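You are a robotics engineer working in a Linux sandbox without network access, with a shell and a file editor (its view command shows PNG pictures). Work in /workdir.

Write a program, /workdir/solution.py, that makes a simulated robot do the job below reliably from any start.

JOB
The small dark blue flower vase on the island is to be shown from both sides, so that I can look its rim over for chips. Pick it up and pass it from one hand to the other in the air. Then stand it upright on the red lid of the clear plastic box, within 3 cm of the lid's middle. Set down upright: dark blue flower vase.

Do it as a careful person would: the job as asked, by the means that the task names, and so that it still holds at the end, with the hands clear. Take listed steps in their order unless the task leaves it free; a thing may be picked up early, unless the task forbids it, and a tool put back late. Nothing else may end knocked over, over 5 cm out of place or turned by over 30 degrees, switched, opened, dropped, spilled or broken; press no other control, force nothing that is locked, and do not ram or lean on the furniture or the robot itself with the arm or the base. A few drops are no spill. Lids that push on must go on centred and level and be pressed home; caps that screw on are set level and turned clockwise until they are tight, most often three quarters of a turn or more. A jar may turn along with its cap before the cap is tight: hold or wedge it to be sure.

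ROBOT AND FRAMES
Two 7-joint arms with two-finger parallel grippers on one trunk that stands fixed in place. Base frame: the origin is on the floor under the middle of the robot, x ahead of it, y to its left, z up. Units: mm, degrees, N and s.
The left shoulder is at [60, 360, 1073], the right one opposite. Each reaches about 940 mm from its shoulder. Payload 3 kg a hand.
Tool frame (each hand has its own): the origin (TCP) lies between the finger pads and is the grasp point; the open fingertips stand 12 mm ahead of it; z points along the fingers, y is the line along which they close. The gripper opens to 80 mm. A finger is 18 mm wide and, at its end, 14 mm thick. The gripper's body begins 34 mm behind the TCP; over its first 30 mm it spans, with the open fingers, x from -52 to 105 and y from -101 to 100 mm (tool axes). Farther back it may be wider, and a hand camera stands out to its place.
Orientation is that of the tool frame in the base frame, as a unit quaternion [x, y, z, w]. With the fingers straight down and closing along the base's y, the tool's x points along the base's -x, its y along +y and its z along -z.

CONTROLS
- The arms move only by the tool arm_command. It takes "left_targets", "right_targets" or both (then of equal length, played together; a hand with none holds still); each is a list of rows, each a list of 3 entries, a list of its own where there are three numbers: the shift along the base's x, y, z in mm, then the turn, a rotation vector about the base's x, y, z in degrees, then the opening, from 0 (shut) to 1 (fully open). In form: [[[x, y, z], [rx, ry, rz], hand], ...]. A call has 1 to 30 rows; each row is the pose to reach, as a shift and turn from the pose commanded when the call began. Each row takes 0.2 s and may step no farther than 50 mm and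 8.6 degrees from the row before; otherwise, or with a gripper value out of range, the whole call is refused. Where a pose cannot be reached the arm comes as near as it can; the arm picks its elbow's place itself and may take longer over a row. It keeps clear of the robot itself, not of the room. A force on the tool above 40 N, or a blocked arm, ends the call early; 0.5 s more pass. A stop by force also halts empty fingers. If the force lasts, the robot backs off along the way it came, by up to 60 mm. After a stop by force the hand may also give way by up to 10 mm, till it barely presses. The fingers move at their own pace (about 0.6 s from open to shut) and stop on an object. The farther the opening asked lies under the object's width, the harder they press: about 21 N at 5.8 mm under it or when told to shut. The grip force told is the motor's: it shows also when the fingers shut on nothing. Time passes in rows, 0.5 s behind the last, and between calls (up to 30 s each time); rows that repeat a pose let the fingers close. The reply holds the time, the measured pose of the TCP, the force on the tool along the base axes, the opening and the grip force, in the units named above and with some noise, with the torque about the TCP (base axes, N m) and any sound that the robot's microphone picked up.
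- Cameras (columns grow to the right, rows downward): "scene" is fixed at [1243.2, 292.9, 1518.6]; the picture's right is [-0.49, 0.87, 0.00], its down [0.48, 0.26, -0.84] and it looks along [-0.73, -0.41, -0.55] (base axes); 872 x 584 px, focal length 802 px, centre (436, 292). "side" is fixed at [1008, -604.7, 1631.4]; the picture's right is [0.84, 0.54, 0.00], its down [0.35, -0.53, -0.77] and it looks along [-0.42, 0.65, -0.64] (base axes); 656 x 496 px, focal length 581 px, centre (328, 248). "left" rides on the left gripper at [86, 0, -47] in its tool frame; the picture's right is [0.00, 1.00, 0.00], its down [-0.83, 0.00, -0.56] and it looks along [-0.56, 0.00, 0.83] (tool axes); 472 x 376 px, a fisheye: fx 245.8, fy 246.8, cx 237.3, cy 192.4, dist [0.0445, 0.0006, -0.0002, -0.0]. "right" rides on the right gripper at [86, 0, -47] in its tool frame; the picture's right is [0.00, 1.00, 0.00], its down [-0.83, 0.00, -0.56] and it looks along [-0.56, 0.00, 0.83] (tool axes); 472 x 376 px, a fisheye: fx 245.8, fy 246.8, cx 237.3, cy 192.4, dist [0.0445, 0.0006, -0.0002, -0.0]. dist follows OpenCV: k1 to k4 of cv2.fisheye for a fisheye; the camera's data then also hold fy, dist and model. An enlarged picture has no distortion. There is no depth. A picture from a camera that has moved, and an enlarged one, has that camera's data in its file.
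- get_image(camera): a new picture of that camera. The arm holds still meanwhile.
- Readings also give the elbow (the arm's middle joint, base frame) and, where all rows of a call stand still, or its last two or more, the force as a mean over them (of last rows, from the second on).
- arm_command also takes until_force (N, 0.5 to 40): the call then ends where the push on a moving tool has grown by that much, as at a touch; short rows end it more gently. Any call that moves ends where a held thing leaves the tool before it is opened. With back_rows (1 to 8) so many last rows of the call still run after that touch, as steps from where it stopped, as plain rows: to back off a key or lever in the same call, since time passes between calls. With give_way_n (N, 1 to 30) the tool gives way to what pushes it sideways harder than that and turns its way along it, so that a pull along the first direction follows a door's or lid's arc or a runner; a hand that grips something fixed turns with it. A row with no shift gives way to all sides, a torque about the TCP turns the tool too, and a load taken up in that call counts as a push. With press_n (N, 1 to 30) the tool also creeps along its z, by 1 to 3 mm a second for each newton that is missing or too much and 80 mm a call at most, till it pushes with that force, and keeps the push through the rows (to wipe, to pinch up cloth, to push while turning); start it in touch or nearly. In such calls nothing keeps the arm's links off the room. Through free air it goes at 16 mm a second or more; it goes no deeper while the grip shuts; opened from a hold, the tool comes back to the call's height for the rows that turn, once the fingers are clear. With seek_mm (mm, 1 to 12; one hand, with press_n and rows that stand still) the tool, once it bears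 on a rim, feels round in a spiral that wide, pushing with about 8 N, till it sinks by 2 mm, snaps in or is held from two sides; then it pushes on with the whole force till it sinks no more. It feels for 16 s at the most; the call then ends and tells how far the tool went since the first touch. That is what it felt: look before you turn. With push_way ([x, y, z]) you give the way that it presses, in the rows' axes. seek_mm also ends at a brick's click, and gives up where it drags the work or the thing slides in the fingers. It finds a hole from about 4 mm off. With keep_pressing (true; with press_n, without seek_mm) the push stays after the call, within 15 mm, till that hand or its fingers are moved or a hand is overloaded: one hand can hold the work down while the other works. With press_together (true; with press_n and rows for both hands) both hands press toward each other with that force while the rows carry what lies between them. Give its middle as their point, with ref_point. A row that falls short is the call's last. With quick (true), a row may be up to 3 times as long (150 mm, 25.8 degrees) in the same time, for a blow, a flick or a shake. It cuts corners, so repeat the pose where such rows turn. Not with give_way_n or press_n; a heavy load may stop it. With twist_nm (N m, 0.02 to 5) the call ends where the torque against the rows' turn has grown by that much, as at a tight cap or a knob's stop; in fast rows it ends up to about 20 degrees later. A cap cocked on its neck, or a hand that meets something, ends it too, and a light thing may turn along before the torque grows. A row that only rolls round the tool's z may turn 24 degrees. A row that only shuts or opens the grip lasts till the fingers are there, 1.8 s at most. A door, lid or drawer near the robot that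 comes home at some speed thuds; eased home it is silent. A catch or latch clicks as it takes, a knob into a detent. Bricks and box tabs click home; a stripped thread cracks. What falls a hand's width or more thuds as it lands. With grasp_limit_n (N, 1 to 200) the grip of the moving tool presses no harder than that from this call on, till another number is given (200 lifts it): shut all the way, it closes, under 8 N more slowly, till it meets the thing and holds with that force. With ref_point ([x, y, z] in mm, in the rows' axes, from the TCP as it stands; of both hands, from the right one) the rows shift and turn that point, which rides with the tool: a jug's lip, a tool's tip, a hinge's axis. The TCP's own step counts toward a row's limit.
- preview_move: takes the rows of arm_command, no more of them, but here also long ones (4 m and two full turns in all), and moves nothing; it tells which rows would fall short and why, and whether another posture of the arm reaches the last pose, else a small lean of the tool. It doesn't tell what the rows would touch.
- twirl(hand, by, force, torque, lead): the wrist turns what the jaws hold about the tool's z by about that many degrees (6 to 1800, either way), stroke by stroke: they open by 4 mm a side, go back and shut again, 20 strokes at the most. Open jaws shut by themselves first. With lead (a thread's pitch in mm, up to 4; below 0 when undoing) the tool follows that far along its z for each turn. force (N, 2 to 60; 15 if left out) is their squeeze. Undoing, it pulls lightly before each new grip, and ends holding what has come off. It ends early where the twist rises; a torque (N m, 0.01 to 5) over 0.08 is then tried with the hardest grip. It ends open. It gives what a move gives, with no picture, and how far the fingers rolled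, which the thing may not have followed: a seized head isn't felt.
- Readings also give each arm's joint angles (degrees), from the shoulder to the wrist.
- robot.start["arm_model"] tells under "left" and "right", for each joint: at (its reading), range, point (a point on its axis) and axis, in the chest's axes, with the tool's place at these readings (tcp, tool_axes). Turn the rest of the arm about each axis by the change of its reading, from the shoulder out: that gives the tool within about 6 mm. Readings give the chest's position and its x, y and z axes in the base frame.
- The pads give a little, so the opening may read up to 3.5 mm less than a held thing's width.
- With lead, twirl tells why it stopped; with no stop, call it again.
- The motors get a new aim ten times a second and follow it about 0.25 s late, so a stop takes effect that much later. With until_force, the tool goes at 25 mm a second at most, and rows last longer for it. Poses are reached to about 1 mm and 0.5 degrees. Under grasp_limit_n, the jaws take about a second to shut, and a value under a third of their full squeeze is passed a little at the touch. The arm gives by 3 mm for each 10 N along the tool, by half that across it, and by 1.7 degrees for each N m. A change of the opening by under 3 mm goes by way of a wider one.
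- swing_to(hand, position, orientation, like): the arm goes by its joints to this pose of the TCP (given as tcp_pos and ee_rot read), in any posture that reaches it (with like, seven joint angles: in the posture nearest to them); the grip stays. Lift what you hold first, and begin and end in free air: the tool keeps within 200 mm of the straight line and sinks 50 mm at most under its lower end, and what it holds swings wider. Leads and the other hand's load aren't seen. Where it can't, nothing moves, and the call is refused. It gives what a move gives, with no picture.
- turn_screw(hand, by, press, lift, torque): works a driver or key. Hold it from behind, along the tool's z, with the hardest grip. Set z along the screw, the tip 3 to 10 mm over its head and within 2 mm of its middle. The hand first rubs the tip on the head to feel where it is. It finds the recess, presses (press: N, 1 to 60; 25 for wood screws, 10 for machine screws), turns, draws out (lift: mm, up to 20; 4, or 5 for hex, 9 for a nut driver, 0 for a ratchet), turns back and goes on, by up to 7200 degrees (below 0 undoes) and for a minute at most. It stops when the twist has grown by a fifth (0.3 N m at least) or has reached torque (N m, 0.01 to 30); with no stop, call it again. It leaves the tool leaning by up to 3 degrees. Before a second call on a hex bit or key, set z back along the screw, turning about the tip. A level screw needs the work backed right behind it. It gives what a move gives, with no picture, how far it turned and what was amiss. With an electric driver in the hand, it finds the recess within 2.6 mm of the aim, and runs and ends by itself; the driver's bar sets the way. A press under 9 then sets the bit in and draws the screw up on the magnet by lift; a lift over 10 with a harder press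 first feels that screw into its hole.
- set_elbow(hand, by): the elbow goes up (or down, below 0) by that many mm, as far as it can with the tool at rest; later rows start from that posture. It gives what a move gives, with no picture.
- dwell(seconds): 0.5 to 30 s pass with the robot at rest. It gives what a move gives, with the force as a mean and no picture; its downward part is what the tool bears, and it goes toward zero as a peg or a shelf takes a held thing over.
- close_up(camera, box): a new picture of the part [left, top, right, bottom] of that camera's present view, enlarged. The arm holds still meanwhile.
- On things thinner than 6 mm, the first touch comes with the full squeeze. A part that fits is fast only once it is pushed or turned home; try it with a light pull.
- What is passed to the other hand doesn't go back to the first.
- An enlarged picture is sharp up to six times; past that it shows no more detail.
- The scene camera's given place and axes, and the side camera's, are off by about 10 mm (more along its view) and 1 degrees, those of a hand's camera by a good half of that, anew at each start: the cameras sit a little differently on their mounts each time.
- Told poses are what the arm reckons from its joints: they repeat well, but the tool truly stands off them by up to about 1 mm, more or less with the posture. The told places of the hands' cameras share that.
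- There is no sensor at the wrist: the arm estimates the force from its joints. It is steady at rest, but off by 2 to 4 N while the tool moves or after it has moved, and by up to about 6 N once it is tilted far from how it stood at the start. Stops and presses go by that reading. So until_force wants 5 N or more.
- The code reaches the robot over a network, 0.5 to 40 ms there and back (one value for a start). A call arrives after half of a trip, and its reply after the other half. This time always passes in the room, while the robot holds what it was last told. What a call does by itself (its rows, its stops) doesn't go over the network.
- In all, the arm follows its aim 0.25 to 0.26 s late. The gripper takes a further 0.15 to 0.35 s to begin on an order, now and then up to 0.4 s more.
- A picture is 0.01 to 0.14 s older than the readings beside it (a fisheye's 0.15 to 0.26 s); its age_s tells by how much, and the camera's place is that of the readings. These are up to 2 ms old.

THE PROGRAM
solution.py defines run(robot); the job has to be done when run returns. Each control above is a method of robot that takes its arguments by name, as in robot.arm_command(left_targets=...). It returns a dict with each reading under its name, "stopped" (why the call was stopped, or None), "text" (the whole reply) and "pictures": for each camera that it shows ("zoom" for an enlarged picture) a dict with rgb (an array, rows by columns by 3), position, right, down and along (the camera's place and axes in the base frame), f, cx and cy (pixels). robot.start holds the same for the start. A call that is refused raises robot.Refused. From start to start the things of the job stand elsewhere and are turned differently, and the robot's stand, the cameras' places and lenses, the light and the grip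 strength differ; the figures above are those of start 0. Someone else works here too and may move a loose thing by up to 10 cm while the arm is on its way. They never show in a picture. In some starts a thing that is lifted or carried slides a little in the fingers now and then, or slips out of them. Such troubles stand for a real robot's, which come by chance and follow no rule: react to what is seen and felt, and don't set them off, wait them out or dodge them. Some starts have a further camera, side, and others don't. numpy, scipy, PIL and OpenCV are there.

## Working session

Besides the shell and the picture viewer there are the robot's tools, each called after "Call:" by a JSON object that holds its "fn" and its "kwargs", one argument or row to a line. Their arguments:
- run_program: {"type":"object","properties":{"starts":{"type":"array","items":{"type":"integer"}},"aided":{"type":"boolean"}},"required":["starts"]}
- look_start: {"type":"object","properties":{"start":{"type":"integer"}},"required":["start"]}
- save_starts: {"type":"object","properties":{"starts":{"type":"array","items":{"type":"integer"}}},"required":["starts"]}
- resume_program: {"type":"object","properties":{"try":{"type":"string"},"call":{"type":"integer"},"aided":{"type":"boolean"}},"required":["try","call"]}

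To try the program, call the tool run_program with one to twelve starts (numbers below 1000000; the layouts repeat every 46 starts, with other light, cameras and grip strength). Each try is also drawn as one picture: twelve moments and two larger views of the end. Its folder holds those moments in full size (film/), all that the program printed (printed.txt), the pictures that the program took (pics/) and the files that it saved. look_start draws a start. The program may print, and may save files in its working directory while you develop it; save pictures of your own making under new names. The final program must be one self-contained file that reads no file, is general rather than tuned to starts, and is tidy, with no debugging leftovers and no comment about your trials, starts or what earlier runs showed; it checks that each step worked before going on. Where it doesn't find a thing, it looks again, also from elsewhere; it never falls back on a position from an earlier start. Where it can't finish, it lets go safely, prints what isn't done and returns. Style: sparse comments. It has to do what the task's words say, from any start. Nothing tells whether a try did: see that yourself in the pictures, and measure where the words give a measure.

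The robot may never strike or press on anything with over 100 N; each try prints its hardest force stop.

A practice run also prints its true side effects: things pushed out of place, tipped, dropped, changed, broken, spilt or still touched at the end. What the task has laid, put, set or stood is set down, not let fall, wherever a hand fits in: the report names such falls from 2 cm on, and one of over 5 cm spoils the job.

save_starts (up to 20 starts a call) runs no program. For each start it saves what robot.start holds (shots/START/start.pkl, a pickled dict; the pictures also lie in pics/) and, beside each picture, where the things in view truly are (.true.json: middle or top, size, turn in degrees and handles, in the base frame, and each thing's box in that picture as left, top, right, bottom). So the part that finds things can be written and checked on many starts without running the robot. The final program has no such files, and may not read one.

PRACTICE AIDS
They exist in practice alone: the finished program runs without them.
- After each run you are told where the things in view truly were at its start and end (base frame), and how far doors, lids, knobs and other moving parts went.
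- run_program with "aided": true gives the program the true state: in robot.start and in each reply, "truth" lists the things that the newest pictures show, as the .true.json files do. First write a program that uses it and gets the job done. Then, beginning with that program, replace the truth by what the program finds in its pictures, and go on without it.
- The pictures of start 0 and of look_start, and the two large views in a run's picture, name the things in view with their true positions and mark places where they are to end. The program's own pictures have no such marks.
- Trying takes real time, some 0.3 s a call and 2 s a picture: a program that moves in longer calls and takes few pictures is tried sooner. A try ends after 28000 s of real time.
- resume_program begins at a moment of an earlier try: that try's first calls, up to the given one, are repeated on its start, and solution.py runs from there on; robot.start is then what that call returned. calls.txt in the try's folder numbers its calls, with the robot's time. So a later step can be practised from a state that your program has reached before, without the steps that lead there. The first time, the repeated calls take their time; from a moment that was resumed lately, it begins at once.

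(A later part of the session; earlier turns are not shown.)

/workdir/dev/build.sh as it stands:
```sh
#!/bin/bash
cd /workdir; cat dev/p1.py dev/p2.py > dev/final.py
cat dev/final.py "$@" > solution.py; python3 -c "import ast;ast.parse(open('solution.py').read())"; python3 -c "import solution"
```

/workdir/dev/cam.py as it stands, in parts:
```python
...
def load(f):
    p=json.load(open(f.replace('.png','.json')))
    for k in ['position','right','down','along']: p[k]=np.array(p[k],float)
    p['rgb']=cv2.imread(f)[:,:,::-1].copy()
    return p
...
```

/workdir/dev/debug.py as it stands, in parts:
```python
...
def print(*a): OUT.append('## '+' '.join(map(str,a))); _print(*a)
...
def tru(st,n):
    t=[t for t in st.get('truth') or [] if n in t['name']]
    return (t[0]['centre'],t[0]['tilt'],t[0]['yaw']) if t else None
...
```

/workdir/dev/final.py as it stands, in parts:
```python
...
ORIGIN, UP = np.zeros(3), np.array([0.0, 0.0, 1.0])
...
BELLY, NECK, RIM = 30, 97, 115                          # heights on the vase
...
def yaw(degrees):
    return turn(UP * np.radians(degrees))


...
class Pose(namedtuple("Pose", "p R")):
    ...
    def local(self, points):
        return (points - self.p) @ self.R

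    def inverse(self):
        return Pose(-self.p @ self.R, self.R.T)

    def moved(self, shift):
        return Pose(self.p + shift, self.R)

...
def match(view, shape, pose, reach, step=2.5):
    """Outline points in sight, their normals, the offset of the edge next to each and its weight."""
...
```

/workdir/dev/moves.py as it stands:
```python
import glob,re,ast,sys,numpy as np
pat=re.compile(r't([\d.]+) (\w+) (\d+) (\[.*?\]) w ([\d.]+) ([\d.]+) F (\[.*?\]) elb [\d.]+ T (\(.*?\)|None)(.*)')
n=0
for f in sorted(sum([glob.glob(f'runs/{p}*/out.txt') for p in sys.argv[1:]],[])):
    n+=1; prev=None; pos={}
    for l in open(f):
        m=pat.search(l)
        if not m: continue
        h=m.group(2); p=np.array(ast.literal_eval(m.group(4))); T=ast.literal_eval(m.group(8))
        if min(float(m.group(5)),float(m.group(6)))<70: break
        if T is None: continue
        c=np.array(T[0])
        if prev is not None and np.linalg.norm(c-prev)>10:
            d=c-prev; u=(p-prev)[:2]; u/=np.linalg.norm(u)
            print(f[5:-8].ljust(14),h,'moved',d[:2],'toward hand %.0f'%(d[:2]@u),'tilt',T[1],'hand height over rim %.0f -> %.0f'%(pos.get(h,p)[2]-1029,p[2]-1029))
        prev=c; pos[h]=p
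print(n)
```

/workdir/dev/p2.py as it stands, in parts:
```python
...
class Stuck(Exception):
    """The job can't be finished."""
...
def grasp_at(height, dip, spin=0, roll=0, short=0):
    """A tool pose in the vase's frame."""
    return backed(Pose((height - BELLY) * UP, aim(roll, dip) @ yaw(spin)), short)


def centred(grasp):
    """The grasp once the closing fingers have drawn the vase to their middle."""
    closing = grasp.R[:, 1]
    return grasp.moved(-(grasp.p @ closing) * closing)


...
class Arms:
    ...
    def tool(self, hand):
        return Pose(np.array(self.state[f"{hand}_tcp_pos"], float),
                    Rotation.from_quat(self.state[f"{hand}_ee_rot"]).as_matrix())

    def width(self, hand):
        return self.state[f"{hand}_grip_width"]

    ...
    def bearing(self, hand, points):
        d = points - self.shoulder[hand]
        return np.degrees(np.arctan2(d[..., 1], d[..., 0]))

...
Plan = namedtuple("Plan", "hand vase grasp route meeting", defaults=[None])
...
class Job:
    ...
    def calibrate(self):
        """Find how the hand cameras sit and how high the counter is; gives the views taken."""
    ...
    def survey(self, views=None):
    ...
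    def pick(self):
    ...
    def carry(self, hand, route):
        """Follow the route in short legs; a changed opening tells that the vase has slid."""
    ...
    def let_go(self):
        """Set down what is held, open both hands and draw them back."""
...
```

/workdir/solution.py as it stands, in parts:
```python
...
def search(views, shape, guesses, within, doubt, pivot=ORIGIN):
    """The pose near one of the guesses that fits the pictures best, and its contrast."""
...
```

Call:
{"fn": "run_program", "kwargs": {
  "starts": [36,37,38,39,40,41,42,43,44,45]
}}

```text
start 36: the program ran to its end; ended at 106 s after 84 calls; force stops 0; side effects: none; picture: runs/032_start36/film.png
truly, at the start (base frame, mm): dark blue bud vase middle [889.0, 100.0, 972.0], turned -90.0 degrees; lid middle [849.0, -150.0, 973.0], turned -90.0 degrees
truly, at the end (base frame, mm): dark blue bud vase middle [847.0, -146.0, 1036.0], turned -131.0 degrees; lid middle [849.0, -150.0, 973.0], turned -90.0 degrees; vent key middle [681.0, -552.0, 920.0], slid to -0.0 (shut 0.0, open 2.0); food box middle [849.0, -150.0, 944.0], turned -90.0 degrees
truly, parts that move: island utensil drawer slides from 0 (shut) to 360 (open) mm: 0 at the start, 0 to 0 on the way, 0 at the end; island spoon drawer slides from 0 (shut) to 360 (open) mm: 0 at the start, 0 to 0 on the way, 0 at the end; vent key slides from 0 (shut) to 2 (open) mm: -0 at the start, -0 to -0 on the way, -0 at the end
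Done: the vase went from hand to hand and stands on the lid.

start 37: the program ran to its end; ended at 102 s after 83 calls; force stops 0; side effects: none; picture: runs/032_start37/film.png
truly, at the start (base frame, mm): dark blue bud vase middle [860.0, 174.0, 972.0], turned -90.0 degrees; lid middle [820.0, -76.0, 973.0], turned -90.0 degrees; food box middle [820.0, -76.0, 944.0], turned -90.0 degrees
truly, at the end (base frame, mm): dark blue bud vase middle [820.0, -76.0, 1036.0], turned -123.0 degrees; lid middle [820.0, -76.0, 973.0], turned -90.0 degrees; food box middle [820.0, -76.0, 944.0], turned -90.0 degrees; vent key middle [781.0, -552.0, 920.0], slid to -0.0 (shut 0.0, open 2.0)
truly, parts that move: vent key slides from 0 (shut) to 2 (open) mm: -0 at the start, -0 to -0 on the way, -0 at the end; island utensil drawer slides from 0 (shut) to 360 (open) mm: 0 at the start, 0 to 0 on the way, 0 at the end
Done: the vase went from hand to hand and stands on the lid.

start 38: the program ran to its end; ended at 157 s after 130 calls; force stops 0; side effects: none; picture: runs/032_start38/film.png
truly, at the start (base frame, mm): dark blue bud vase middle [760.0, 201.0, 972.0], turned -90.0 degrees; lid middle [720.0, -49.0, 973.0], turned -90.0 degrees; food box middle [720.0, -49.0, 944.0], turned -90.0 degrees
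truly, at the end (base frame, mm): dark blue bud vase middle [719.0, -42.0, 1036.0], turned -146.0 degrees; lid middle [720.0, -49.0, 973.0], turned -90.0 degrees; food box middle [720.0, -49.0, 944.0], turned -90.0 degrees; vent key middle [681.0, -502.0, 920.0], slid to -0.0 (shut 0.0, open 2.0)
truly, parts that move: island utensil drawer slides from 0 (shut) to 360 (open) mm: 0 at the start, 0 to 0 on the way, 0 at the end; vent key slides from 0 (shut) to 2 (open) mm: -0 at the start, -0 to -0 on the way, -0 at the end
Looking again, as the vase has slid to its rim.
Done: the vase went from hand to hand and stands on the lid.

start 39: the program ran to its end; ended at 115 s after 103 calls; force stops 0; side effects: none; picture: runs/032_start39/film.png
truly, at the start (base frame, mm): dark blue bud vase middle [760.0, -4.0, 972.0], turned -90.0 degrees; lid middle [720.0, -254.0, 973.0], turned -90.0 degrees; food box middle [720.0, -254.0, 944.0], turned -90.0 degrees
truly, at the end (base frame, mm): dark blue bud vase middle [722.0, -252.0, 1036.0], turned -117.0 degrees; lid middle [720.0, -254.0, 973.0], turned -90.0 degrees; vent key middle [681.0, -552.0, 920.0], slid to -0.0 (shut 0.0, open 2.0); food box middle [720.0, -254.0, 944.0], turned -90.0 degrees
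truly, parts that move: vent key slides from 0 (shut) to 2 (open) mm: -0 at the start, -0 to -0 on the way, -0 at the end; island utensil drawer slides from 0 (shut) to 360 (open) mm: 0 at the start, 0 to 0 on the way, 0 at the end; island spoon drawer slides from 0 (shut) to 360 (open) mm: 0 at the start, 0 to 0 on the way, 0 at the end
Done: the vase went from hand to hand and stands on the lid.

start 40: the program ran to its end; ended at 189 s after 172 calls; force stops 0; side effects: none; picture: runs/032_start40/film.png
truly, at the start (base frame, mm): dark blue bud vase middle [729.0, 100.0, 972.0], turned -90.0 degrees; lid middle [689.0, -150.0, 973.0], turned -90.0 degrees; food box middle [689.0, -150.0, 944.0], turned -90.0 degrees; vent key middle [731.0, -552.0, 920.0], slid to -0.0 (shut 0.0, open 2.0); glass paperweight middle [919.0, -30.0, 954.0], turned -90.0 degrees
truly, at the end (base frame, mm): dark blue bud vase middle [686.0, -143.0, 1036.0], turned -164.0 degrees; lid middle [689.0, -150.0, 973.0], turned -90.0 degrees; food box middle [689.0, -150.0, 944.0], turned -90.0 degrees; vent key middle [731.0, -552.0, 920.0], slid to -0.0 (shut 0.0, open 2.0)
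truly, parts that move: vent key slides from 0 (shut) to 2 (open) mm: -0 at the start, -0 to -0 on the way, -0 at the end; island utensil drawer slides from 0 (shut) to 360 (open) mm: 0 at the start, 0 to 0 on the way, 0 at the end; island spoon drawer slides from 0 (shut) to 360 (open) mm: 0 at the start, 0 to 0 on the way, 0 at the end
Looking again, as the vase has slid to its rim.
Done: the vase went from hand to hand and stands on the lid.

start 41: the program ran to its end; ended at 108 s after 83 calls; force stops 0; side effects: none; picture: runs/032_start41/film.png
truly, at the start (base frame, mm): dark blue bud vase middle [860.0, -47.0, 972.0], turned -90.0 degrees; lid middle [820.0, -297.0, 973.0], turned -90.0 degrees
truly, at the end (base frame, mm): dark blue bud vase middle [820.0, -296.0, 1036.0], turned -112.0 degrees; lid middle [820.0, -297.0, 973.0], turned -90.0 degrees; vent key middle [781.0, -552.0, 920.0], slid to -0.0 (shut 0.0, open 2.0); food box middle [820.0, -297.0, 944.0], turned -90.0 degrees
truly, parts that move: vent key slides from 0 (shut) to 2 (open) mm: -0 at the start, -0 to -0 on the way, -0 at the end; island utensil drawer slides from 0 (shut) to 360 (open) mm: 0 at the start, 0 to 0 on the way, 0 at the end; island spoon drawer slides from 0 (shut) to 360 (open) mm: 0 at the start, 0 to 0 on the way, 0 at the end
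Done: the vase went from hand to hand and stands on the lid.

start 42: the program ran to its end; ended at 101 s after 84 calls; force stops 0; side effects: none; picture: runs/032_start42/film.png
truly, at the start (base frame, mm): dark blue bud vase middle [810.0, -60.0, 972.0], turned -90.0 degrees; lid middle [770.0, -310.0, 973.0], turned -90.0 degrees; vent key middle [731.0, -552.0, 920.0], slid to -0.0 (shut 0.0, open 2.0); food box middle [770.0, -310.0, 944.0], turned -90.0 degrees
truly, at the end (base frame, mm): dark blue bud vase middle [770.0, -307.0, 1036.0], turned -107.0 degrees; lid middle [770.0, -310.0, 973.0], turned -90.0 degrees; vent key middle [731.0, -552.0, 920.0], slid to -0.0 (shut 0.0, open 2.0); food box middle [770.0, -310.0, 944.0], turned -90.0 degrees
truly, parts that move: vent key slides from 0 (shut) to 2 (open) mm: -0 at the start, -0 to -0 on the way, -0 at the end; island utensil drawer slides from 0 (shut) to 360 (open) mm: 0 at the start, 0 to 0 on the way, 0 at the end; island spoon drawer slides from 0 (shut) to 360 (open) mm: 0 at the start, 0 to 0 on the way, 0 at the end
Done: the vase went from hand to hand and stands on the lid.

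start 43: the program ran to its end; ended at 43 s after 73 calls; force stops 0; side effects: none; picture: runs/032_start43/film.png
truly, at the start (base frame, mm): dark blue bud vase middle [874.0, 50.0, 972.0], turned -90.0 degrees; lid middle [834.0, -200.0, 973.0], turned -90.0 degrees; food box middle [834.0, -200.0, 944.0], turned -90.0 degrees
truly, at the end (base frame, mm): dark blue bud vase middle [962.0, 15.0, 972.0], turned -86.0 degrees; lid middle [834.0, -200.0, 973.0], turned -90.0 degrees; food box middle [834.0, -200.0, 944.0], turned -90.0 degrees; glass paperweight middle [1064.0, -80.0, 954.0], turned -90.0 degrees
truly, parts that move: vent key slides from 0 (shut) to 2 (open) mm: -0 at the start, -0 to -0 on the way, -0 at the end; island utensil drawer slides from 0 (shut) to 360 (open) mm: 0 at the start, 0 to 0 on the way, 0 at the end
Not done: passing the vase over and placing it, as the vase is out of safe reach.

start 44: the program ran to its end; ended at 243 s after 195 calls; force stops 0; side effects: none; picture: runs/032_start44/film.png
truly, at the start (base frame, mm): dark blue bud vase middle [760.0, 257.0, 972.0], turned -90.0 degrees; lid middle [720.0, 7.0, 973.0], turned -90.0 degrees; food box middle [720.0, 7.0, 944.0], turned -90.0 degrees
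truly, at the end (base frame, mm): dark blue bud vase middle [719.0, 13.0, 1036.0], turned 155.0 degrees; lid middle [720.0, 7.0, 973.0], turned -90.0 degrees; food box middle [720.0, 7.0, 944.0], turned -90.0 degrees
truly, parts that move: island utensil drawer slides from 0 (shut) to 360 (open) mm: 0 at the start, 0 to 0 on the way, 0 at the end
Looking again, as the vase has slid to its rim.
Looking again, as the vase has slid to its rim.
Done: the vase went from hand to hand and stands on the lid.

start 45: the program ran to its end; ended at 107 s after 101 calls; force stops 0; side effects: none; picture: runs/032_start45/film.png
truly, at the start (base frame, mm): dark blue bud vase middle [700.0, 50.0, 972.0], turned -90.0 degrees; lid middle [660.0, -200.0, 973.0], turned -90.0 degrees; food box middle [660.0, -200.0, 944.0], turned -90.0 degrees
truly, at the end (base frame, mm): dark blue bud vase middle [661.0, -200.0, 1036.0], turned -107.0 degrees; lid middle [660.0, -200.0, 973.0], turned -90.0 degrees; vent key middle [681.0, -602.0, 920.0], slid to -0.0 (shut 0.0, open 2.0); food box middle [660.0, -200.0, 944.0], turned -90.0 degrees
truly, parts that move: vent key slides from 0 (shut) to 2 (open) mm: -0 at the start, -0 to -0 on the way, -0 at the end; island utensil drawer slides from 0 (shut) to 360 (open) mm: 0 at the start, 0 to 0 on the way, 0 at the end; island spoon drawer slides from 0 (shut) to 360 (open) mm: 0 at the start, 0 to 0 on the way, 0 at the end
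Done: the vase went from hand to hand and stands on the lid.
```

View /workdir/runs/032_start43/film.png

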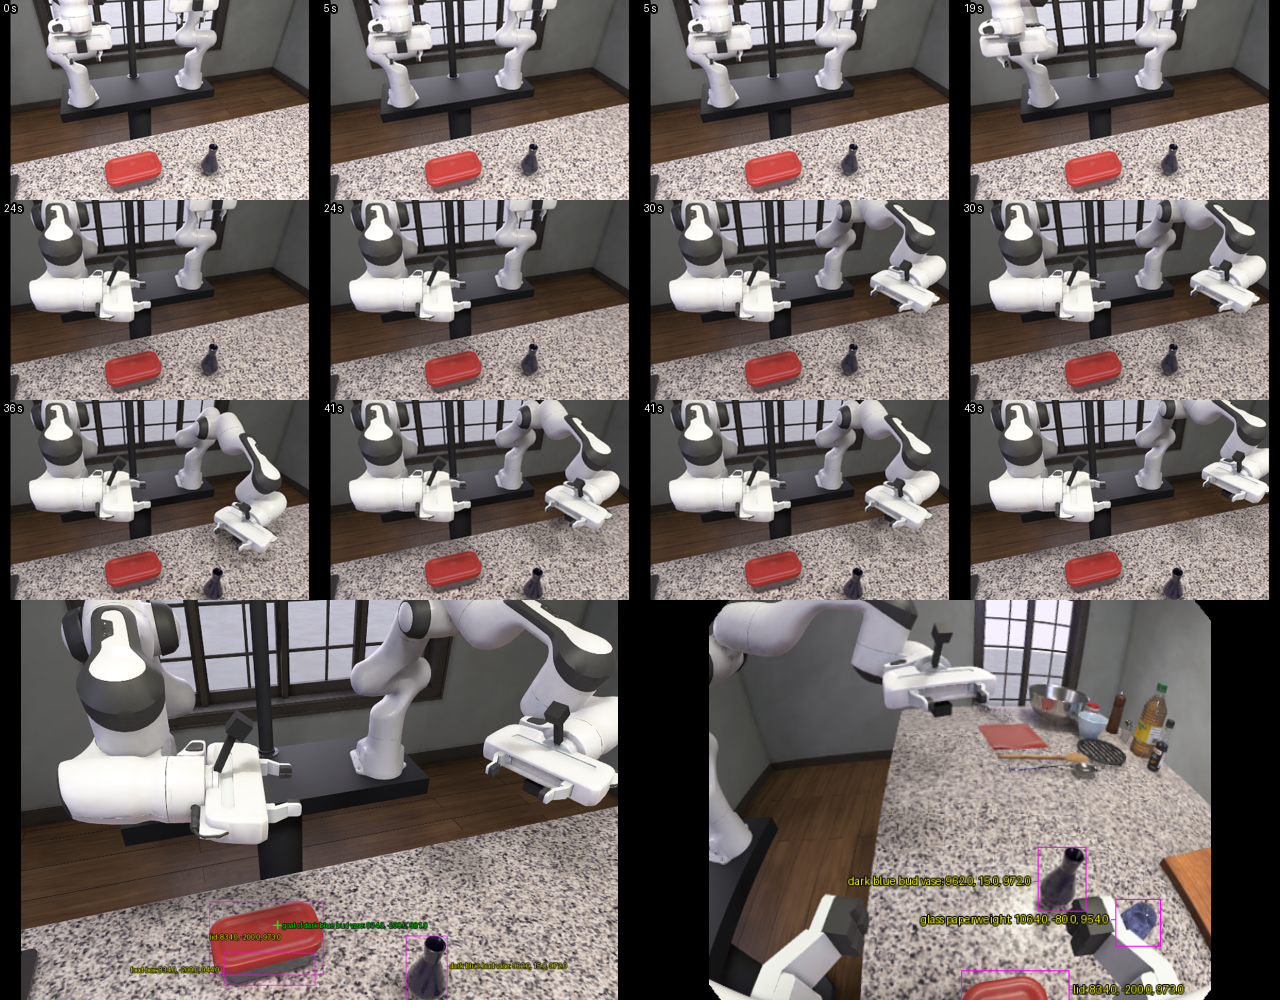

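```bash
cd /workdir && python3 dev/moves.py 0 > /tmp/moves.txt; python3 - <<'E'
import re,numpy as np,collections
m=collections.OrderedDict()
for l in open('/tmp/moves.txt'):
    g=re.match(r'(\S+)\s+\w+ moved \[\s*(\S+)\s+(\S+?)\s*\]',l)
    if g: m[g.group(1)]=m.get(g.group(1),0)+np.array([float(g.group(2)),float(g.group(3))])
    else: print(l)
a=np.array(list(m.values()))
print(len(a)); print(np.sort(np.linalg.norm(a,axis=1)).round()); print(np.sort(np.degrees(np.arctan2(a[:,1],a[:,0]))).round())
E
python3 - <<'E'
import pickle,numpy as np
s=pickle.load(open('/workdir/shots/0/start.pkl','rb'))
am=s['arm_model']['left']
for k in am: print(k,am[k])
P=np.array(am['point']);print(np.linalg.norm(np.diff(P,axis=0),axis=1))
E
```

```text
134

37
[ 42.  51.  56.  60.  62.  63.  63.  63.  66.  72.  72.  74.  74.  74.
  75.  76.  76.  76.  77.  79.  80.  80.  82.  82.  87.  87.  87.  88.
  90.  91.  91.  92.  93.  93.  96. 100. 109.]
[-178. -155. -149. -146. -142. -133. -127. -116. -114. -112. -101. -100.
  -81.  -55.  -49.  -44.  -42.  -27.  -26.    5.   12.   22.   23.   43.
   51.   55.   66.   80.   89.   97.  127.  129.  144.  145.  156.  171.
  180.]
at [15.45, -18.99, 9.17, 107.55, 3.0, 91.19, 24.15]
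range [[-164.0, 164.0], [-99.0, 99.0], [-164.0, 164.0], [6.0, 174.0], [-164.0, 164.0], [-33.0, 179.0], [-209.0, 119.0]]
point [[60.0, 360.0, 0.0], [60.0, 360.0, 0.0], [-39.1, 387.4, 298.8], [31.6, 354.2, 325.3], [378.5, 193.7, 415.8], [378.5, 193.7, 415.8], [458.7, 157.6, 308.8]]
axis [[0.0, 0.0, -1.0], [0.2664, 0.9639, 0.0], [0.3137, -0.0867, -0.9455], [0.4082, 0.9114, 0.0518], [-0.912, 0.4096, -0.0212], [0.4098, 0.9122, -0.0005], [-0.0001, 0.0006, 1.0]]
slides [False, False, False, False, False, False, False]
tcp [458.8, 157.5, 208.8]
tool_axes [[-1.0, 0.0007, -0.0001], [0.0007, 1.0, -0.0006], [0.0001, -0.0006, -1.0]]
[  0.         315.99526895  82.48017944 392.79779786   0.
 138.50722003]
```

```bash
cd /workdir && cat > dev/tip.py <<'E'

# ---- development only: how far ahead of the TCP may the neck be for a pinch?
def do(self):
    self.survey(self.calibrate()); arms=self.arms
    for short in (10,12,14,16,18):
        grasp=grasp_at(NECK,8,short=short).moved([0,-23,0])
        def plan():
            b=arms.bearing('left',self.vase.p); vase=Pose(self.vase.p,yaw(b-27))
            hold=centred(grasp); v=vase*grasp*hold.inverse()
            return Plan('left',vase,grasp,[v.moved(10*UP),v.moved(10*UP-12*yaw(b)[:,0]),v.moved(10*UP+[8,22,0])])
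        self.plan=plan
        try:
            p=self.pick(); T=tru(arms.state,'vase')
            print('short',short,'closed w',arms.width('left'),'true in tool',arms.tool('left').local(np.array(T[0])+39.5*UP).round(1),'tilt',T[1])
            self.carry('left',p.route); T=tru(arms.state,'vase')
            print('   carried w',arms.width('left'),T)
        except Setback as e: print('short',short,e,tru(arms.state,'vase'))
        self.let_go(); T=tru(arms.state,'vase'); print('   end',T)
        if T is None or T[1]>20: return
        self.vase=Pose(np.r_[T[0][:2],self.counter.height+BELLY],np.eye(3))
    raise Stuck('experiment over')
Job.do=do
E
dev/build.sh dev/debug.py dev/tip.py; python3 - <<'E'
import re
E
```

```text
(no output)
```

Call:
{"fn": "run_program", "kwargs": {
  "starts": [54,58,62,79],
  "aided": true
}}

```text
start 54: the program ran to its end; ended at 153 s after 144 calls; force stops 0; side effects: none; picture: runs/033_start54/film.png
truly, at the start (base frame, mm): dark blue bud vase middle [860.0, 175.0, 972.0], turned -90.0 degrees; lid middle [820.0, -75.0, 973.0], turned -90.0 degrees
truly, at the end (base frame, mm): dark blue bud vase middle [818.0, 111.0, 972.0], turned -82.0 degrees; lid middle [820.0, -75.0, 973.0], turned -90.0 degrees; food box middle [820.0, -75.0, 944.0], turned -90.0 degrees; glass paperweight middle [1050.0, 45.0, 954.0], turned -90.0 degrees
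truly, parts that move: island utensil drawer slides from 0 (shut) to 360 (open) mm: 0 at the start, 0 to 0 on the way, 0 at the end
short 10 closed w 26.5 true in tool [ 4.   1.6 11.8] tilt 3
   carried w 26.5 ([853.0, 175.0, 988.0], 4, -90.0)
   end ([851.0, 173.0, 972.0], 0, -90.0)
short 12 the fingers didn't close round the vase ([825.0, 129.0, 972.0], 0, -45.0)
   end ([825.0, 129.0, 972.0], 0, -45.0)
short 14 the fingers didn't close round the vase ([818.0, 121.0, 972.0], 0, -33.0)
   end ([818.0, 121.0, 972.0], 0, -33.0)
short 16 the fingers didn't close round the vase ([819.0, 111.0, 972.0], 0, -73.0)
   end ([819.0, 111.0, 972.0], 0, -73.0)
short 18 the fingers didn't close round the vase ([818.0, 111.0, 972.0], 0, -82.0)
   end ([818.0, 111.0, 972.0], 0, -82.0)
Not done: passing the vase over and placing it, as experiment over.

start 58: the program ran to its end; ended at 45 s after 36 calls; force stops 0; side effects: bud vase tipped; picture: runs/033_start58/film.png
truly, at the start (base frame, mm): dark blue bud vase middle [860.0, 164.0, 972.0], turned -90.0 degrees; lid middle [820.0, -86.0, 973.0], turned -90.0 degrees; food box middle [820.0, -86.0, 944.0], turned -90.0 degrees
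truly, at the end (base frame, mm): dark blue bud vase middle [914.0, 238.0, 939.0], turned -22.0 degrees; lid middle [820.0, -86.0, 973.0], turned -90.0 degrees; food box middle [820.0, -86.0, 944.0], turned -90.0 degrees; glass paperweight middle [1050.0, 34.0, 954.0], turned -90.0 degrees; island utensil drawer middle [904.0, 170.0, 755.0], slid to 0.0 (shut 0.0, open 360.0)
truly, parts that move: island utensil drawer slides from 0 (shut) to 360 (open) mm: 0 at the start, 0 to 0 on the way, 0 at the end
short 10 the fingers didn't close round the vase ([914.0, 238.0, 939.0], 100, -22.0)
   end ([914.0, 238.0, 939.0], 100, -22.0)
Done: the vase went from hand to hand and stands on the lid.

start 62: the program ran to its end; ended at 140 s after 140 calls; force stops 0; side effects: bud vase tipped; picture: runs/033_start62/film.png
truly, at the start (base frame, mm): dark blue bud vase middle [860.0, 177.0, 972.0], turned -90.0 degrees; lid middle [820.0, -73.0, 973.0], turned -90.0 degrees; food box middle [820.0, -73.0, 944.0], turned -90.0 degrees
truly, at the end (base frame, mm): dark blue bud vase middle [864.0, 248.0, 939.0], turned -30.0 degrees; lid middle [820.0, -73.0, 973.0], turned -90.0 degrees; food box middle [820.0, -73.0, 944.0], turned -90.0 degrees; glass paperweight middle [1050.0, 47.0, 954.0], turned -90.0 degrees
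truly, parts that move: island utensil drawer slides from 0 (shut) to 360 (open) mm: 0 at the start, 0 to 0 on the way, 0 at the end
short 10 closed w 27.2 true in tool [ 1.6 -2.5  8.6] tilt 2
   carried w 27.2 ([811.0, 216.0, 984.0], 3, -100.0)
   end ([814.0, 218.0, 972.0], 0, -100.0)
short 12 closed w 27.2 true in tool [ 0.6 -1.3 12.5] tilt 1
   carried w 27.2 ([809.0, 223.0, 983.0], 1, -99.0)
   end ([810.0, 223.0, 972.0], 0, -99.0)
short 14 the fingers didn't close round the vase ([798.0, 182.0, 972.0], 0, -100.0)
   end ([798.0, 182.0, 972.0], 0, -100.0)
short 16 the fingers didn't close round the vase ([864.0, 248.0, 939.0], 100, -30.0)
   end ([864.0, 248.0, 939.0], 100, -30.0)
Done: the vase went from hand to hand and stands on the lid.

start 79: the program ran to its end; ended at 104 s after 97 calls; force stops 0; side effects: bud vase tipped; picture: runs/033_start79/film.png
truly, at the start (base frame, mm): dark blue bud vase middle [860.0, 116.0, 972.0], turned -90.0 degrees; lid middle [820.0, -134.0, 973.0], turned -90.0 degrees
truly, at the end (base frame, mm): dark blue bud vase middle [937.0, 140.0, 939.0], turned -17.0 degrees; lid middle [820.0, -134.0, 973.0], turned -90.0 degrees; food box middle [820.0, -134.0, 944.0], turned -90.0 degrees; glass paperweight middle [1050.0, -14.0, 954.0], turned -90.0 degrees
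truly, parts that move: island utensil drawer slides from 0 (shut) to 360 (open) mm: 0 at the start, 0 to 0 on the way, 0 at the end; island spoon drawer slides from 0 (shut) to 360 (open) mm: 0 at the start, 0 to 0 on the way, 0 at the end
short 10 closed w 26.1 true in tool [ 3.7 -0.6 13.6] tilt 1
   carried w 25.9 ([853.0, 118.0, 985.0], 1, -88.0)
   end ([853.0, 119.0, 972.0], 0, -88.0)
short 12 the fingers didn't close round the vase ([847.0, 110.0, 972.0], 0, -90.0)
   end ([847.0, 110.0, 972.0], 0, -90.0)
short 14 the fingers didn't close round the vase ([937.0, 140.0, 939.0], 100, -17.0)
   end ([937.0, 140.0, 939.0], 100, -17.0)
Done: the vase went from hand to hand and stands on the lid.
```

```bash
cd /workdir && dev/build.sh && md5sum solution.py; grep -v "^reaches" runs/033_start58/out.txt | cut -c1-200 | tail -22; python3 - <<'E'
import glob,re,ast,numpy as np
# error of the last tracked position before the pinch, along and across the hand's heading
E=[]
for f in sorted(glob.glob('/workdir/runs/02[4-9]*/out.txt')+glob.glob('/workdir/runs/030*/out.txt')+glob.glob('/workdir/runs/033*/out.txt')):
    last=None
    for l in open(f):
        m=re.match(r"track \S+ \('(\[.*?\]) tilt 0 hd (\S+)', 'T', \((\[.*?\]), 0",l)
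        if m: last=m
        elif last and re.search(r' left 3 .* w (2\d|-?0)\.',l):
            e=np.array(ast.literal_eval(last.group(3)))-ast.literal_eval(last.group(1)); a=np.radians(float(last.group(2)))
            E.append([e[0]*np.cos(a)+e[1]*np.sin(a),-e[0]*np.sin(a)+e[1]*np.cos(a)]); last=None
E=np.array(E);print(len(E),E.mean(0),E.std(0),E.min(0),E.max(0))
E
```

```text
e8bf3498d957102a2c9a95f6e9789296  solution.py
track 0.1s ('[857.1, 167.3, 974.4] tilt 0 hd -41', 'T', ([860.0, 164.0, 972.0], 0, -90.0))
  t27.5 left 4 [783.0, 202.0, 1035.9] w 80.1 80.1 F [-1.7, 0.3, -0.2] elb 1328.1 T ([860.0, 164.0, 972.0], 0, -90.0) 
    search warm 1 [857.2, 167.0, 946.8] tilt 0.0 0.70
    search pale 9 [818.0, -78.3, 984.9] tilt 0.0 0.57
follow_lid 0.1s ([818.0, -78.3, 985.0], ([820.0, -86.0, 973.0], 0, -90.0))
track 0.2s ('[857.2, 167.0, 974.4] tilt 0 hd -41', 'T', ([860.0, 164.0, 972.0], 0, -90.0))
  t29.9 left 3 [806.3, 179.5, 1021.0] w 80.1 80.1 F [-2.5, -0.6, -1.8] elb 1307.1 T ([860.0, 164.0, 972.0], 0, -90.0) 
    search warm 1 [857.0, 167.1, 946.7] tilt 0.0 0.71
    search pale 9 [818.0, -77.7, 984.9] tilt 0.0 0.55
follow_lid 0.1s ([818.0, -77.7, 985.0], ([820.0, -86.0, 973.0], 0, -90.0))
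track 0.2s ('[857.0, 167.1, 974.4] tilt 0 hd -41', 'T', ([860.0, 164.0, 972.0], 0, -90.0))
  t33.1 left 4 [833.6, 157.1, 1015.1] w 80.1 80.1 F [-1.7, 0.6, -1.2] elb 1283.9 T ([860.0, 164.0, 972.0], 0, -90.0) 
  t35.0 left 3 [833.9, 156.7, 1015.8] w 0.0 80.1 F [-1.0, -0.9, 1.2] elb 1283.9 T ([858.0, 168.0, 973.0], 4, -95.0) 
  t36.5 left 3 [833.9, 156.7, 1015.9] w 4.1 80.1 F [-0.6, -0.7, 2.4] elb 1284.0 T ([859.0, 168.0, 973.0], 5, -95.0) 
  t37.7 left 3 [833.9, 156.5, 1014.7] w 6.0 80.1 F [-0.7, -0.4, 0.6] elb 1284.1 T ([860.0, 168.0, 974.0], 6, -95.0) 
  t39.0 left 3 [833.9, 156.5, 1014.7] w 9.7 80.1 F [-1.2, -0.3, 0.2] elb 1284.1 T ([861.0, 169.0, 974.0], 7, -95.0) 
  t40.3 left 3 [833.9, 156.5, 1014.8] w 14.6 80.1 F [-1.4, -1.3, 0.1] elb 1284.1 T ([862.0, 171.0, 974.0], 9, -94.0) 
  t42.2 left 3 [833.9, 156.4, 1015.3] w 80.1 80.1 F [-0.4, -0.9, -0.6] elb 1284.1 T ([914.0, 238.0, 939.0], 100, -22.0) 
## short 10 the fingers didn't close round the vase ([914.0, 238.0, 939.0], 100, -22.0)
  t44.5 left 9 [782.1, 202.1, 1176.4] w 80.1 80.1 F [-0.7, -0.9, -0.7] elb 1361.0 T ([914.0, 238.0, 939.0], 100, -22.0) 
##    end ([914.0, 238.0, 939.0], 100, -22.0)
## Done: the vase went from hand to hand and stands on the lid.
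99 [1.55911501 0.18409493] [1.50921844 1.12642899] [-2.34033185 -2.62126277] [6.25325767 2.33345238]
```

View /workdir/runs/032_start44/film.png

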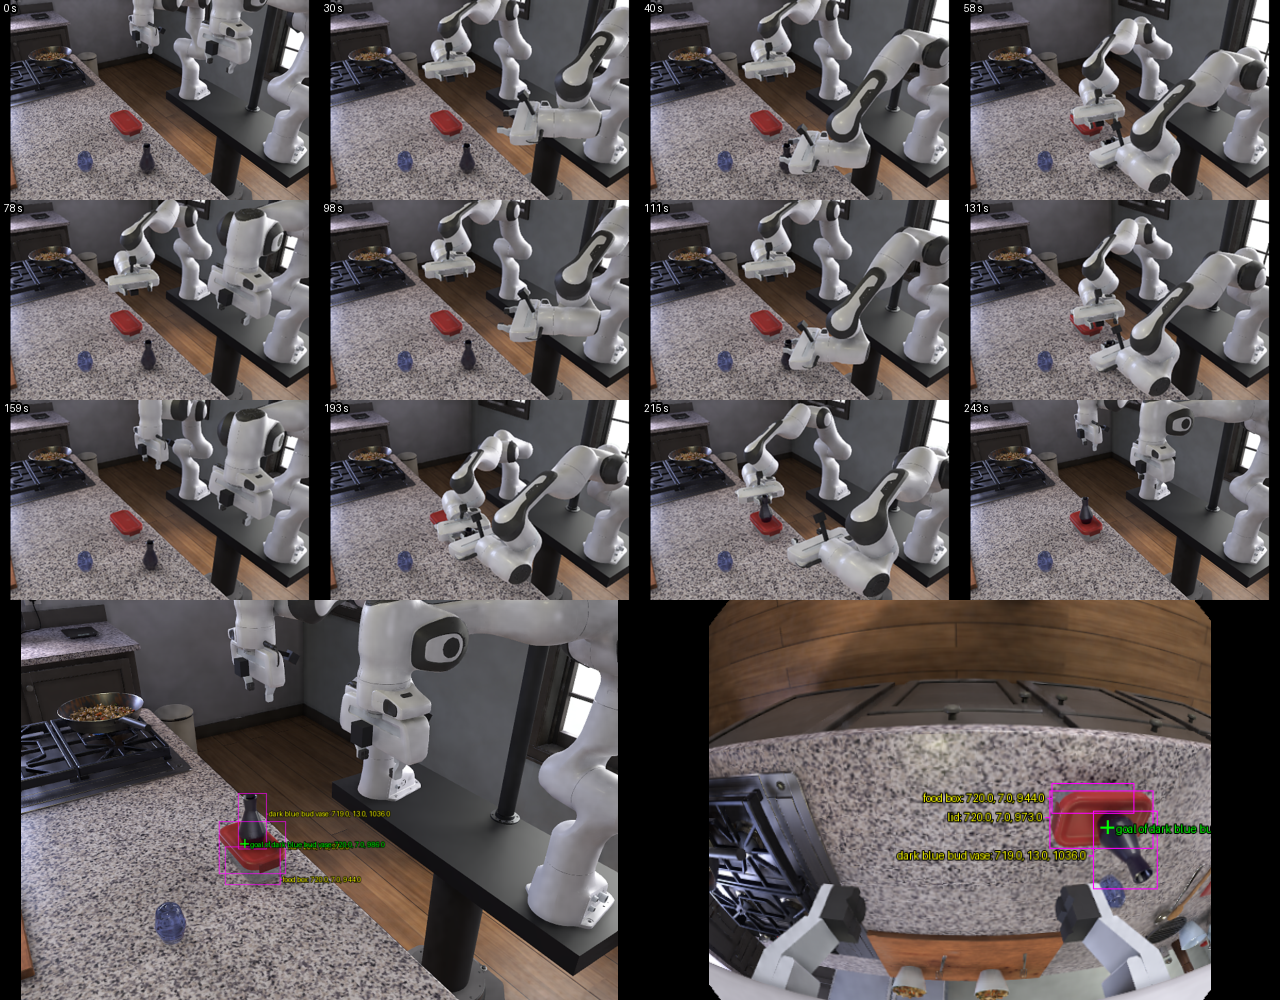

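Call:
{"fn": "run_program", "kwargs": {
  "starts": [70001,70013,70026,70038,81207,81219,81234,92345,92358,92371]
}}

```text
start 70001: the program ran to its end; ended at 165 s after 135 calls; force stops 0; side effects: none; picture: runs/034_start70001/film.png
truly, at the start (base frame, mm): dark blue bud vase middle [810.0, 241.0, 972.0], turned -90.0 degrees; lid middle [770.0, -9.0, 973.0], turned -90.0 degrees; food box middle [770.0, -9.0, 944.0], turned -90.0 degrees
truly, at the end (base frame, mm): dark blue bud vase middle [766.0, -9.0, 1036.0], turned -156.0 degrees; lid middle [770.0, -9.0, 973.0], turned -90.0 degrees; food box middle [770.0, -9.0, 944.0], turned -90.0 degrees
truly, parts that move: island utensil drawer slides from 0 (shut) to 360 (open) mm: 0 at the start, 0 to 0 on the way, 0 at the end
Looking again, as the vase isn't in the right hand.
Done: the vase went from hand to hand and stands on the lid.

start 70013: the program ran to its end; ended at 221 s after 179 calls; force stops 1, the hardest at 50 N; side effects: none; picture: runs/034_start70013/film.png
truly, at the start (base frame, mm): dark blue bud vase middle [860.0, 16.0, 972.0], turned -90.0 degrees; lid middle [820.0, -234.0, 973.0], turned -90.0 degrees
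truly, at the end (base frame, mm): dark blue bud vase middle [820.0, -241.0, 1036.0], turned -150.0 degrees; lid middle [820.0, -234.0, 973.0], turned -90.0 degrees; vent key middle [781.0, -502.0, 920.0], slid to -0.0 (shut 0.0, open 2.0); food box middle [820.0, -234.0, 944.0], turned -90.0 degrees
truly, parts that move: vent key slides from 0 (shut) to 2 (open) mm: -0 at the start, -0 to -0 on the way, -0 at the end; island utensil drawer slides from 0 (shut) to 360 (open) mm: 0 at the start, 0 to 0 on the way, 0 at the end; island spoon drawer slides from 0 (shut) to 360 (open) mm: 0 at the start, 0 to 0 on the way, 0 at the end
Looking again, as the vase isn't in the right hand.
Looking again, as the vase has slid to its rim.
Done: the vase went from hand to hand and stands on the lid.

start 70026: the program ran to its end; ended at 100 s after 82 calls; force stops 0; side effects: none; picture: runs/034_start70026/film.png
truly, at the start (base frame, mm): dark blue bud vase middle [760.0, 125.0, 972.0], turned -90.0 degrees; lid middle [720.0, -125.0, 973.0], turned -90.0 degrees; food box middle [720.0, -125.0, 944.0], turned -90.0 degrees
truly, at the end (base frame, mm): dark blue bud vase middle [720.0, -122.0, 1036.0], turned -126.0 degrees; lid middle [720.0, -125.0, 973.0], turned -90.0 degrees; food box middle [720.0, -125.0, 944.0], turned -90.0 degrees; vent key middle [681.0, -602.0, 920.0], slid to -0.0 (shut 0.0, open 2.0)
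truly, parts that move: island utensil drawer slides from 0 (shut) to 360 (open) mm: 0 at the start, 0 to 0 on the way, 0 at the end; vent key slides from 0 (shut) to 2 (open) mm: -0 at the start, -0 to -0 on the way, -0 at the end
Done: the vase went from hand to hand and stands on the lid.

start 70038: the program ran to its end; ended at 101 s after 83 calls; force stops 0; side effects: none; picture: runs/034_start70038/film.png
truly, at the start (base frame, mm): dark blue bud vase middle [810.0, 69.0, 972.0], turned -90.0 degrees; lid middle [770.0, -181.0, 973.0], turned -90.0 degrees; food box middle [770.0, -181.0, 944.0], turned -90.0 degrees
truly, at the end (base frame, mm): dark blue bud vase middle [777.0, -176.0, 1036.0], turned -118.0 degrees; lid middle [770.0, -181.0, 973.0], turned -90.0 degrees; vent key middle [731.0, -552.0, 920.0], slid to -0.0 (shut 0.0, open 2.0); food box middle [770.0, -181.0, 944.0], turned -90.0 degrees
truly, parts that move: island utensil drawer slides from 0 (shut) to 360 (open) mm: 0 at the start, 0 to 0 on the way, 0 at the end; island spoon drawer slides from 0 (shut) to 360 (open) mm: 0 at the start, 0 to 0 on the way, 0 at the end; vent key slides from 0 (shut) to 2 (open) mm: -0 at the start, -0 to -0 on the way, -0 at the end
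Done: the vase went from hand to hand and stands on the lid.

start 81207: the program ran to its end; ended at 107 s after 90 calls; force stops 0; side effects: none; picture: runs/034_start81207/film.png
truly, at the start (base frame, mm): dark blue bud vase middle [717.0, 50.0, 972.0], turned -90.0 degrees; lid middle [677.0, -200.0, 973.0], turned -90.0 degrees; food box middle [677.0, -200.0, 944.0], turned -90.0 degrees
truly, at the end (base frame, mm): dark blue bud vase middle [676.0, -198.0, 1036.0], turned -97.0 degrees; lid middle [677.0, -200.0, 973.0], turned -90.0 degrees; vent key middle [681.0, -602.0, 920.0], slid to -0.0 (shut 0.0, open 2.0); food box middle [677.0, -200.0, 944.0], turned -90.0 degrees
truly, parts that move: vent key slides from 0 (shut) to 2 (open) mm: -0 at the start, -0 to -0 on the way, -0 at the end; island utensil drawer slides from 0 (shut) to 360 (open) mm: 0 at the start, 0 to 0 on the way, 0 at the end; island spoon drawer slides from 0 (shut) to 360 (open) mm: 0 at the start, 0 to 0 on the way, 0 at the end
Done: the vase went from hand to hand and stands on the lid.

start 81219: the program ran to its end; ended at 150 s after 122 calls; force stops 0; side effects: none; picture: runs/034_start81219/film.png
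truly, at the start (base frame, mm): dark blue bud vase middle [810.0, 55.0, 972.0], turned -90.0 degrees; lid middle [770.0, -195.0, 973.0], turned -90.0 degrees; food box middle [770.0, -195.0, 944.0], turned -90.0 degrees
truly, at the end (base frame, mm): dark blue bud vase middle [773.0, -187.0, 1036.0], turned -139.0 degrees; lid middle [770.0, -195.0, 973.0], turned -90.0 degrees; vent key middle [731.0, -552.0, 920.0], slid to -0.0 (shut 0.0, open 2.0); food box middle [770.0, -195.0, 944.0], turned -90.0 degrees
truly, parts that move: island utensil drawer slides from 0 (shut) to 360 (open) mm: 0 at the start, 0 to 0 on the way, 0 at the end; island spoon drawer slides from 0 (shut) to 360 (open) mm: 0 at the start, 0 to 0 on the way, 0 at the end; vent key slides from 0 (shut) to 2 (open) mm: -0 at the start, -0 to -0 on the way, -0 at the end
Looking again, as the vase isn't in the left hand.
Done: the vase went from hand to hand and stands on the lid.

start 81234: the program ran to its end; ended at 102 s after 83 calls; force stops 0; side effects: none; picture: runs/034_start81234/film.png
truly, at the start (base frame, mm): dark blue bud vase middle [760.0, 257.0, 972.0], turned -90.0 degrees; lid middle [720.0, 7.0, 973.0], turned -90.0 degrees; food box middle [720.0, 7.0, 944.0], turned -90.0 degrees
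truly, at the end (base frame, mm): dark blue bud vase middle [718.0, 11.0, 1036.0], turned -127.0 degrees; lid middle [720.0, 7.0, 973.0], turned -90.0 degrees; food box middle [720.0, 7.0, 944.0], turned -90.0 degrees
truly, parts that move: island utensil drawer slides from 0 (shut) to 360 (open) mm: 0 at the start, 0 to 0 on the way, 0 at the end
Done: the vase went from hand to hand and stands on the lid.

start 92345: the program ran to its end; ended at 114 s after 103 calls; force stops 0; side effects: none; picture: runs/034_start92345/film.png
truly, at the start (base frame, mm): dark blue bud vase middle [760.0, 276.0, 972.0], turned -90.0 degrees; lid middle [720.0, 26.0, 973.0], turned -90.0 degrees
truly, at the end (base frame, mm): dark blue bud vase middle [720.0, 29.0, 1036.0], turned -127.0 degrees; lid middle [720.0, 26.0, 973.0], turned -90.0 degrees; food box middle [720.0, 26.0, 944.0], turned -90.0 degrees; vent key middle [681.0, -502.0, 920.0], slid to -0.0 (shut 0.0, open 2.0)
truly, parts that move: island utensil drawer slides from 0 (shut) to 360 (open) mm: 0 at the start, 0 to 0 on the way, 0 at the end; vent key slides from 0 (shut) to 2 (open) mm: -0 at the start, -0 to -0 on the way, -0 at the end
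Done: the vase went from hand to hand and stands on the lid.

start 92358: the program ran to its end; ended at 109 s after 102 calls; force stops 0; side effects: none; picture: runs/034_start92358/film.png
truly, at the start (base frame, mm): dark blue bud vase middle [889.0, 100.0, 972.0], turned -90.0 degrees; lid middle [849.0, -150.0, 973.0], turned -90.0 degrees; vent key middle [681.0, -552.0, 920.0], slid to -0.0 (shut 0.0, open 2.0); food box middle [849.0, -150.0, 944.0], turned -90.0 degrees
truly, at the end (base frame, mm): dark blue bud vase middle [847.0, -149.0, 1036.0], turned -123.0 degrees; lid middle [849.0, -150.0, 973.0], turned -90.0 degrees; vent key middle [681.0, -552.0, 920.0], slid to -0.0 (shut 0.0, open 2.0); food box middle [849.0, -150.0, 944.0], turned -90.0 degrees
truly, parts that move: vent key slides from 0 (shut) to 2 (open) mm: -0 at the start, -0 to -0 on the way, -0 at the end; island utensil drawer slides from 0 (shut) to 360 (open) mm: 0 at the start, 0 to 0 on the way, 0 at the end; island spoon drawer slides from 0 (shut) to 360 (open) mm: 0 at the start, 0 to 0 on the way, 0 at the end
Done: the vase went from hand to hand and stands on the lid.

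start 92371: the program ran to its end; ended at 99 s after 82 calls; force stops 0; side effects: none; picture: runs/034_start92371/film.png
truly, at the start (base frame, mm): dark blue bud vase middle [810.0, 277.0, 972.0], turned -90.0 degrees; lid middle [770.0, 27.0, 973.0], turned -90.0 degrees; food box middle [770.0, 27.0, 944.0], turned -90.0 degrees
truly, at the end (base frame, mm): dark blue bud vase middle [769.0, 29.0, 1036.0], turned -128.0 degrees; lid middle [770.0, 27.0, 973.0], turned -90.0 degrees; food box middle [770.0, 27.0, 944.0], turned -90.0 degrees
truly, parts that move: vent key slides from 0 (shut) to 2 (open) mm: -0 at the start, -0 to -0 on the way, -0 at the end; island utensil drawer slides from 0 (shut) to 360 (open) mm: 0 at the start, 0 to 0 on the way, 0 at the end
Done: the vase went from hand to hand and stands on the lid.
```

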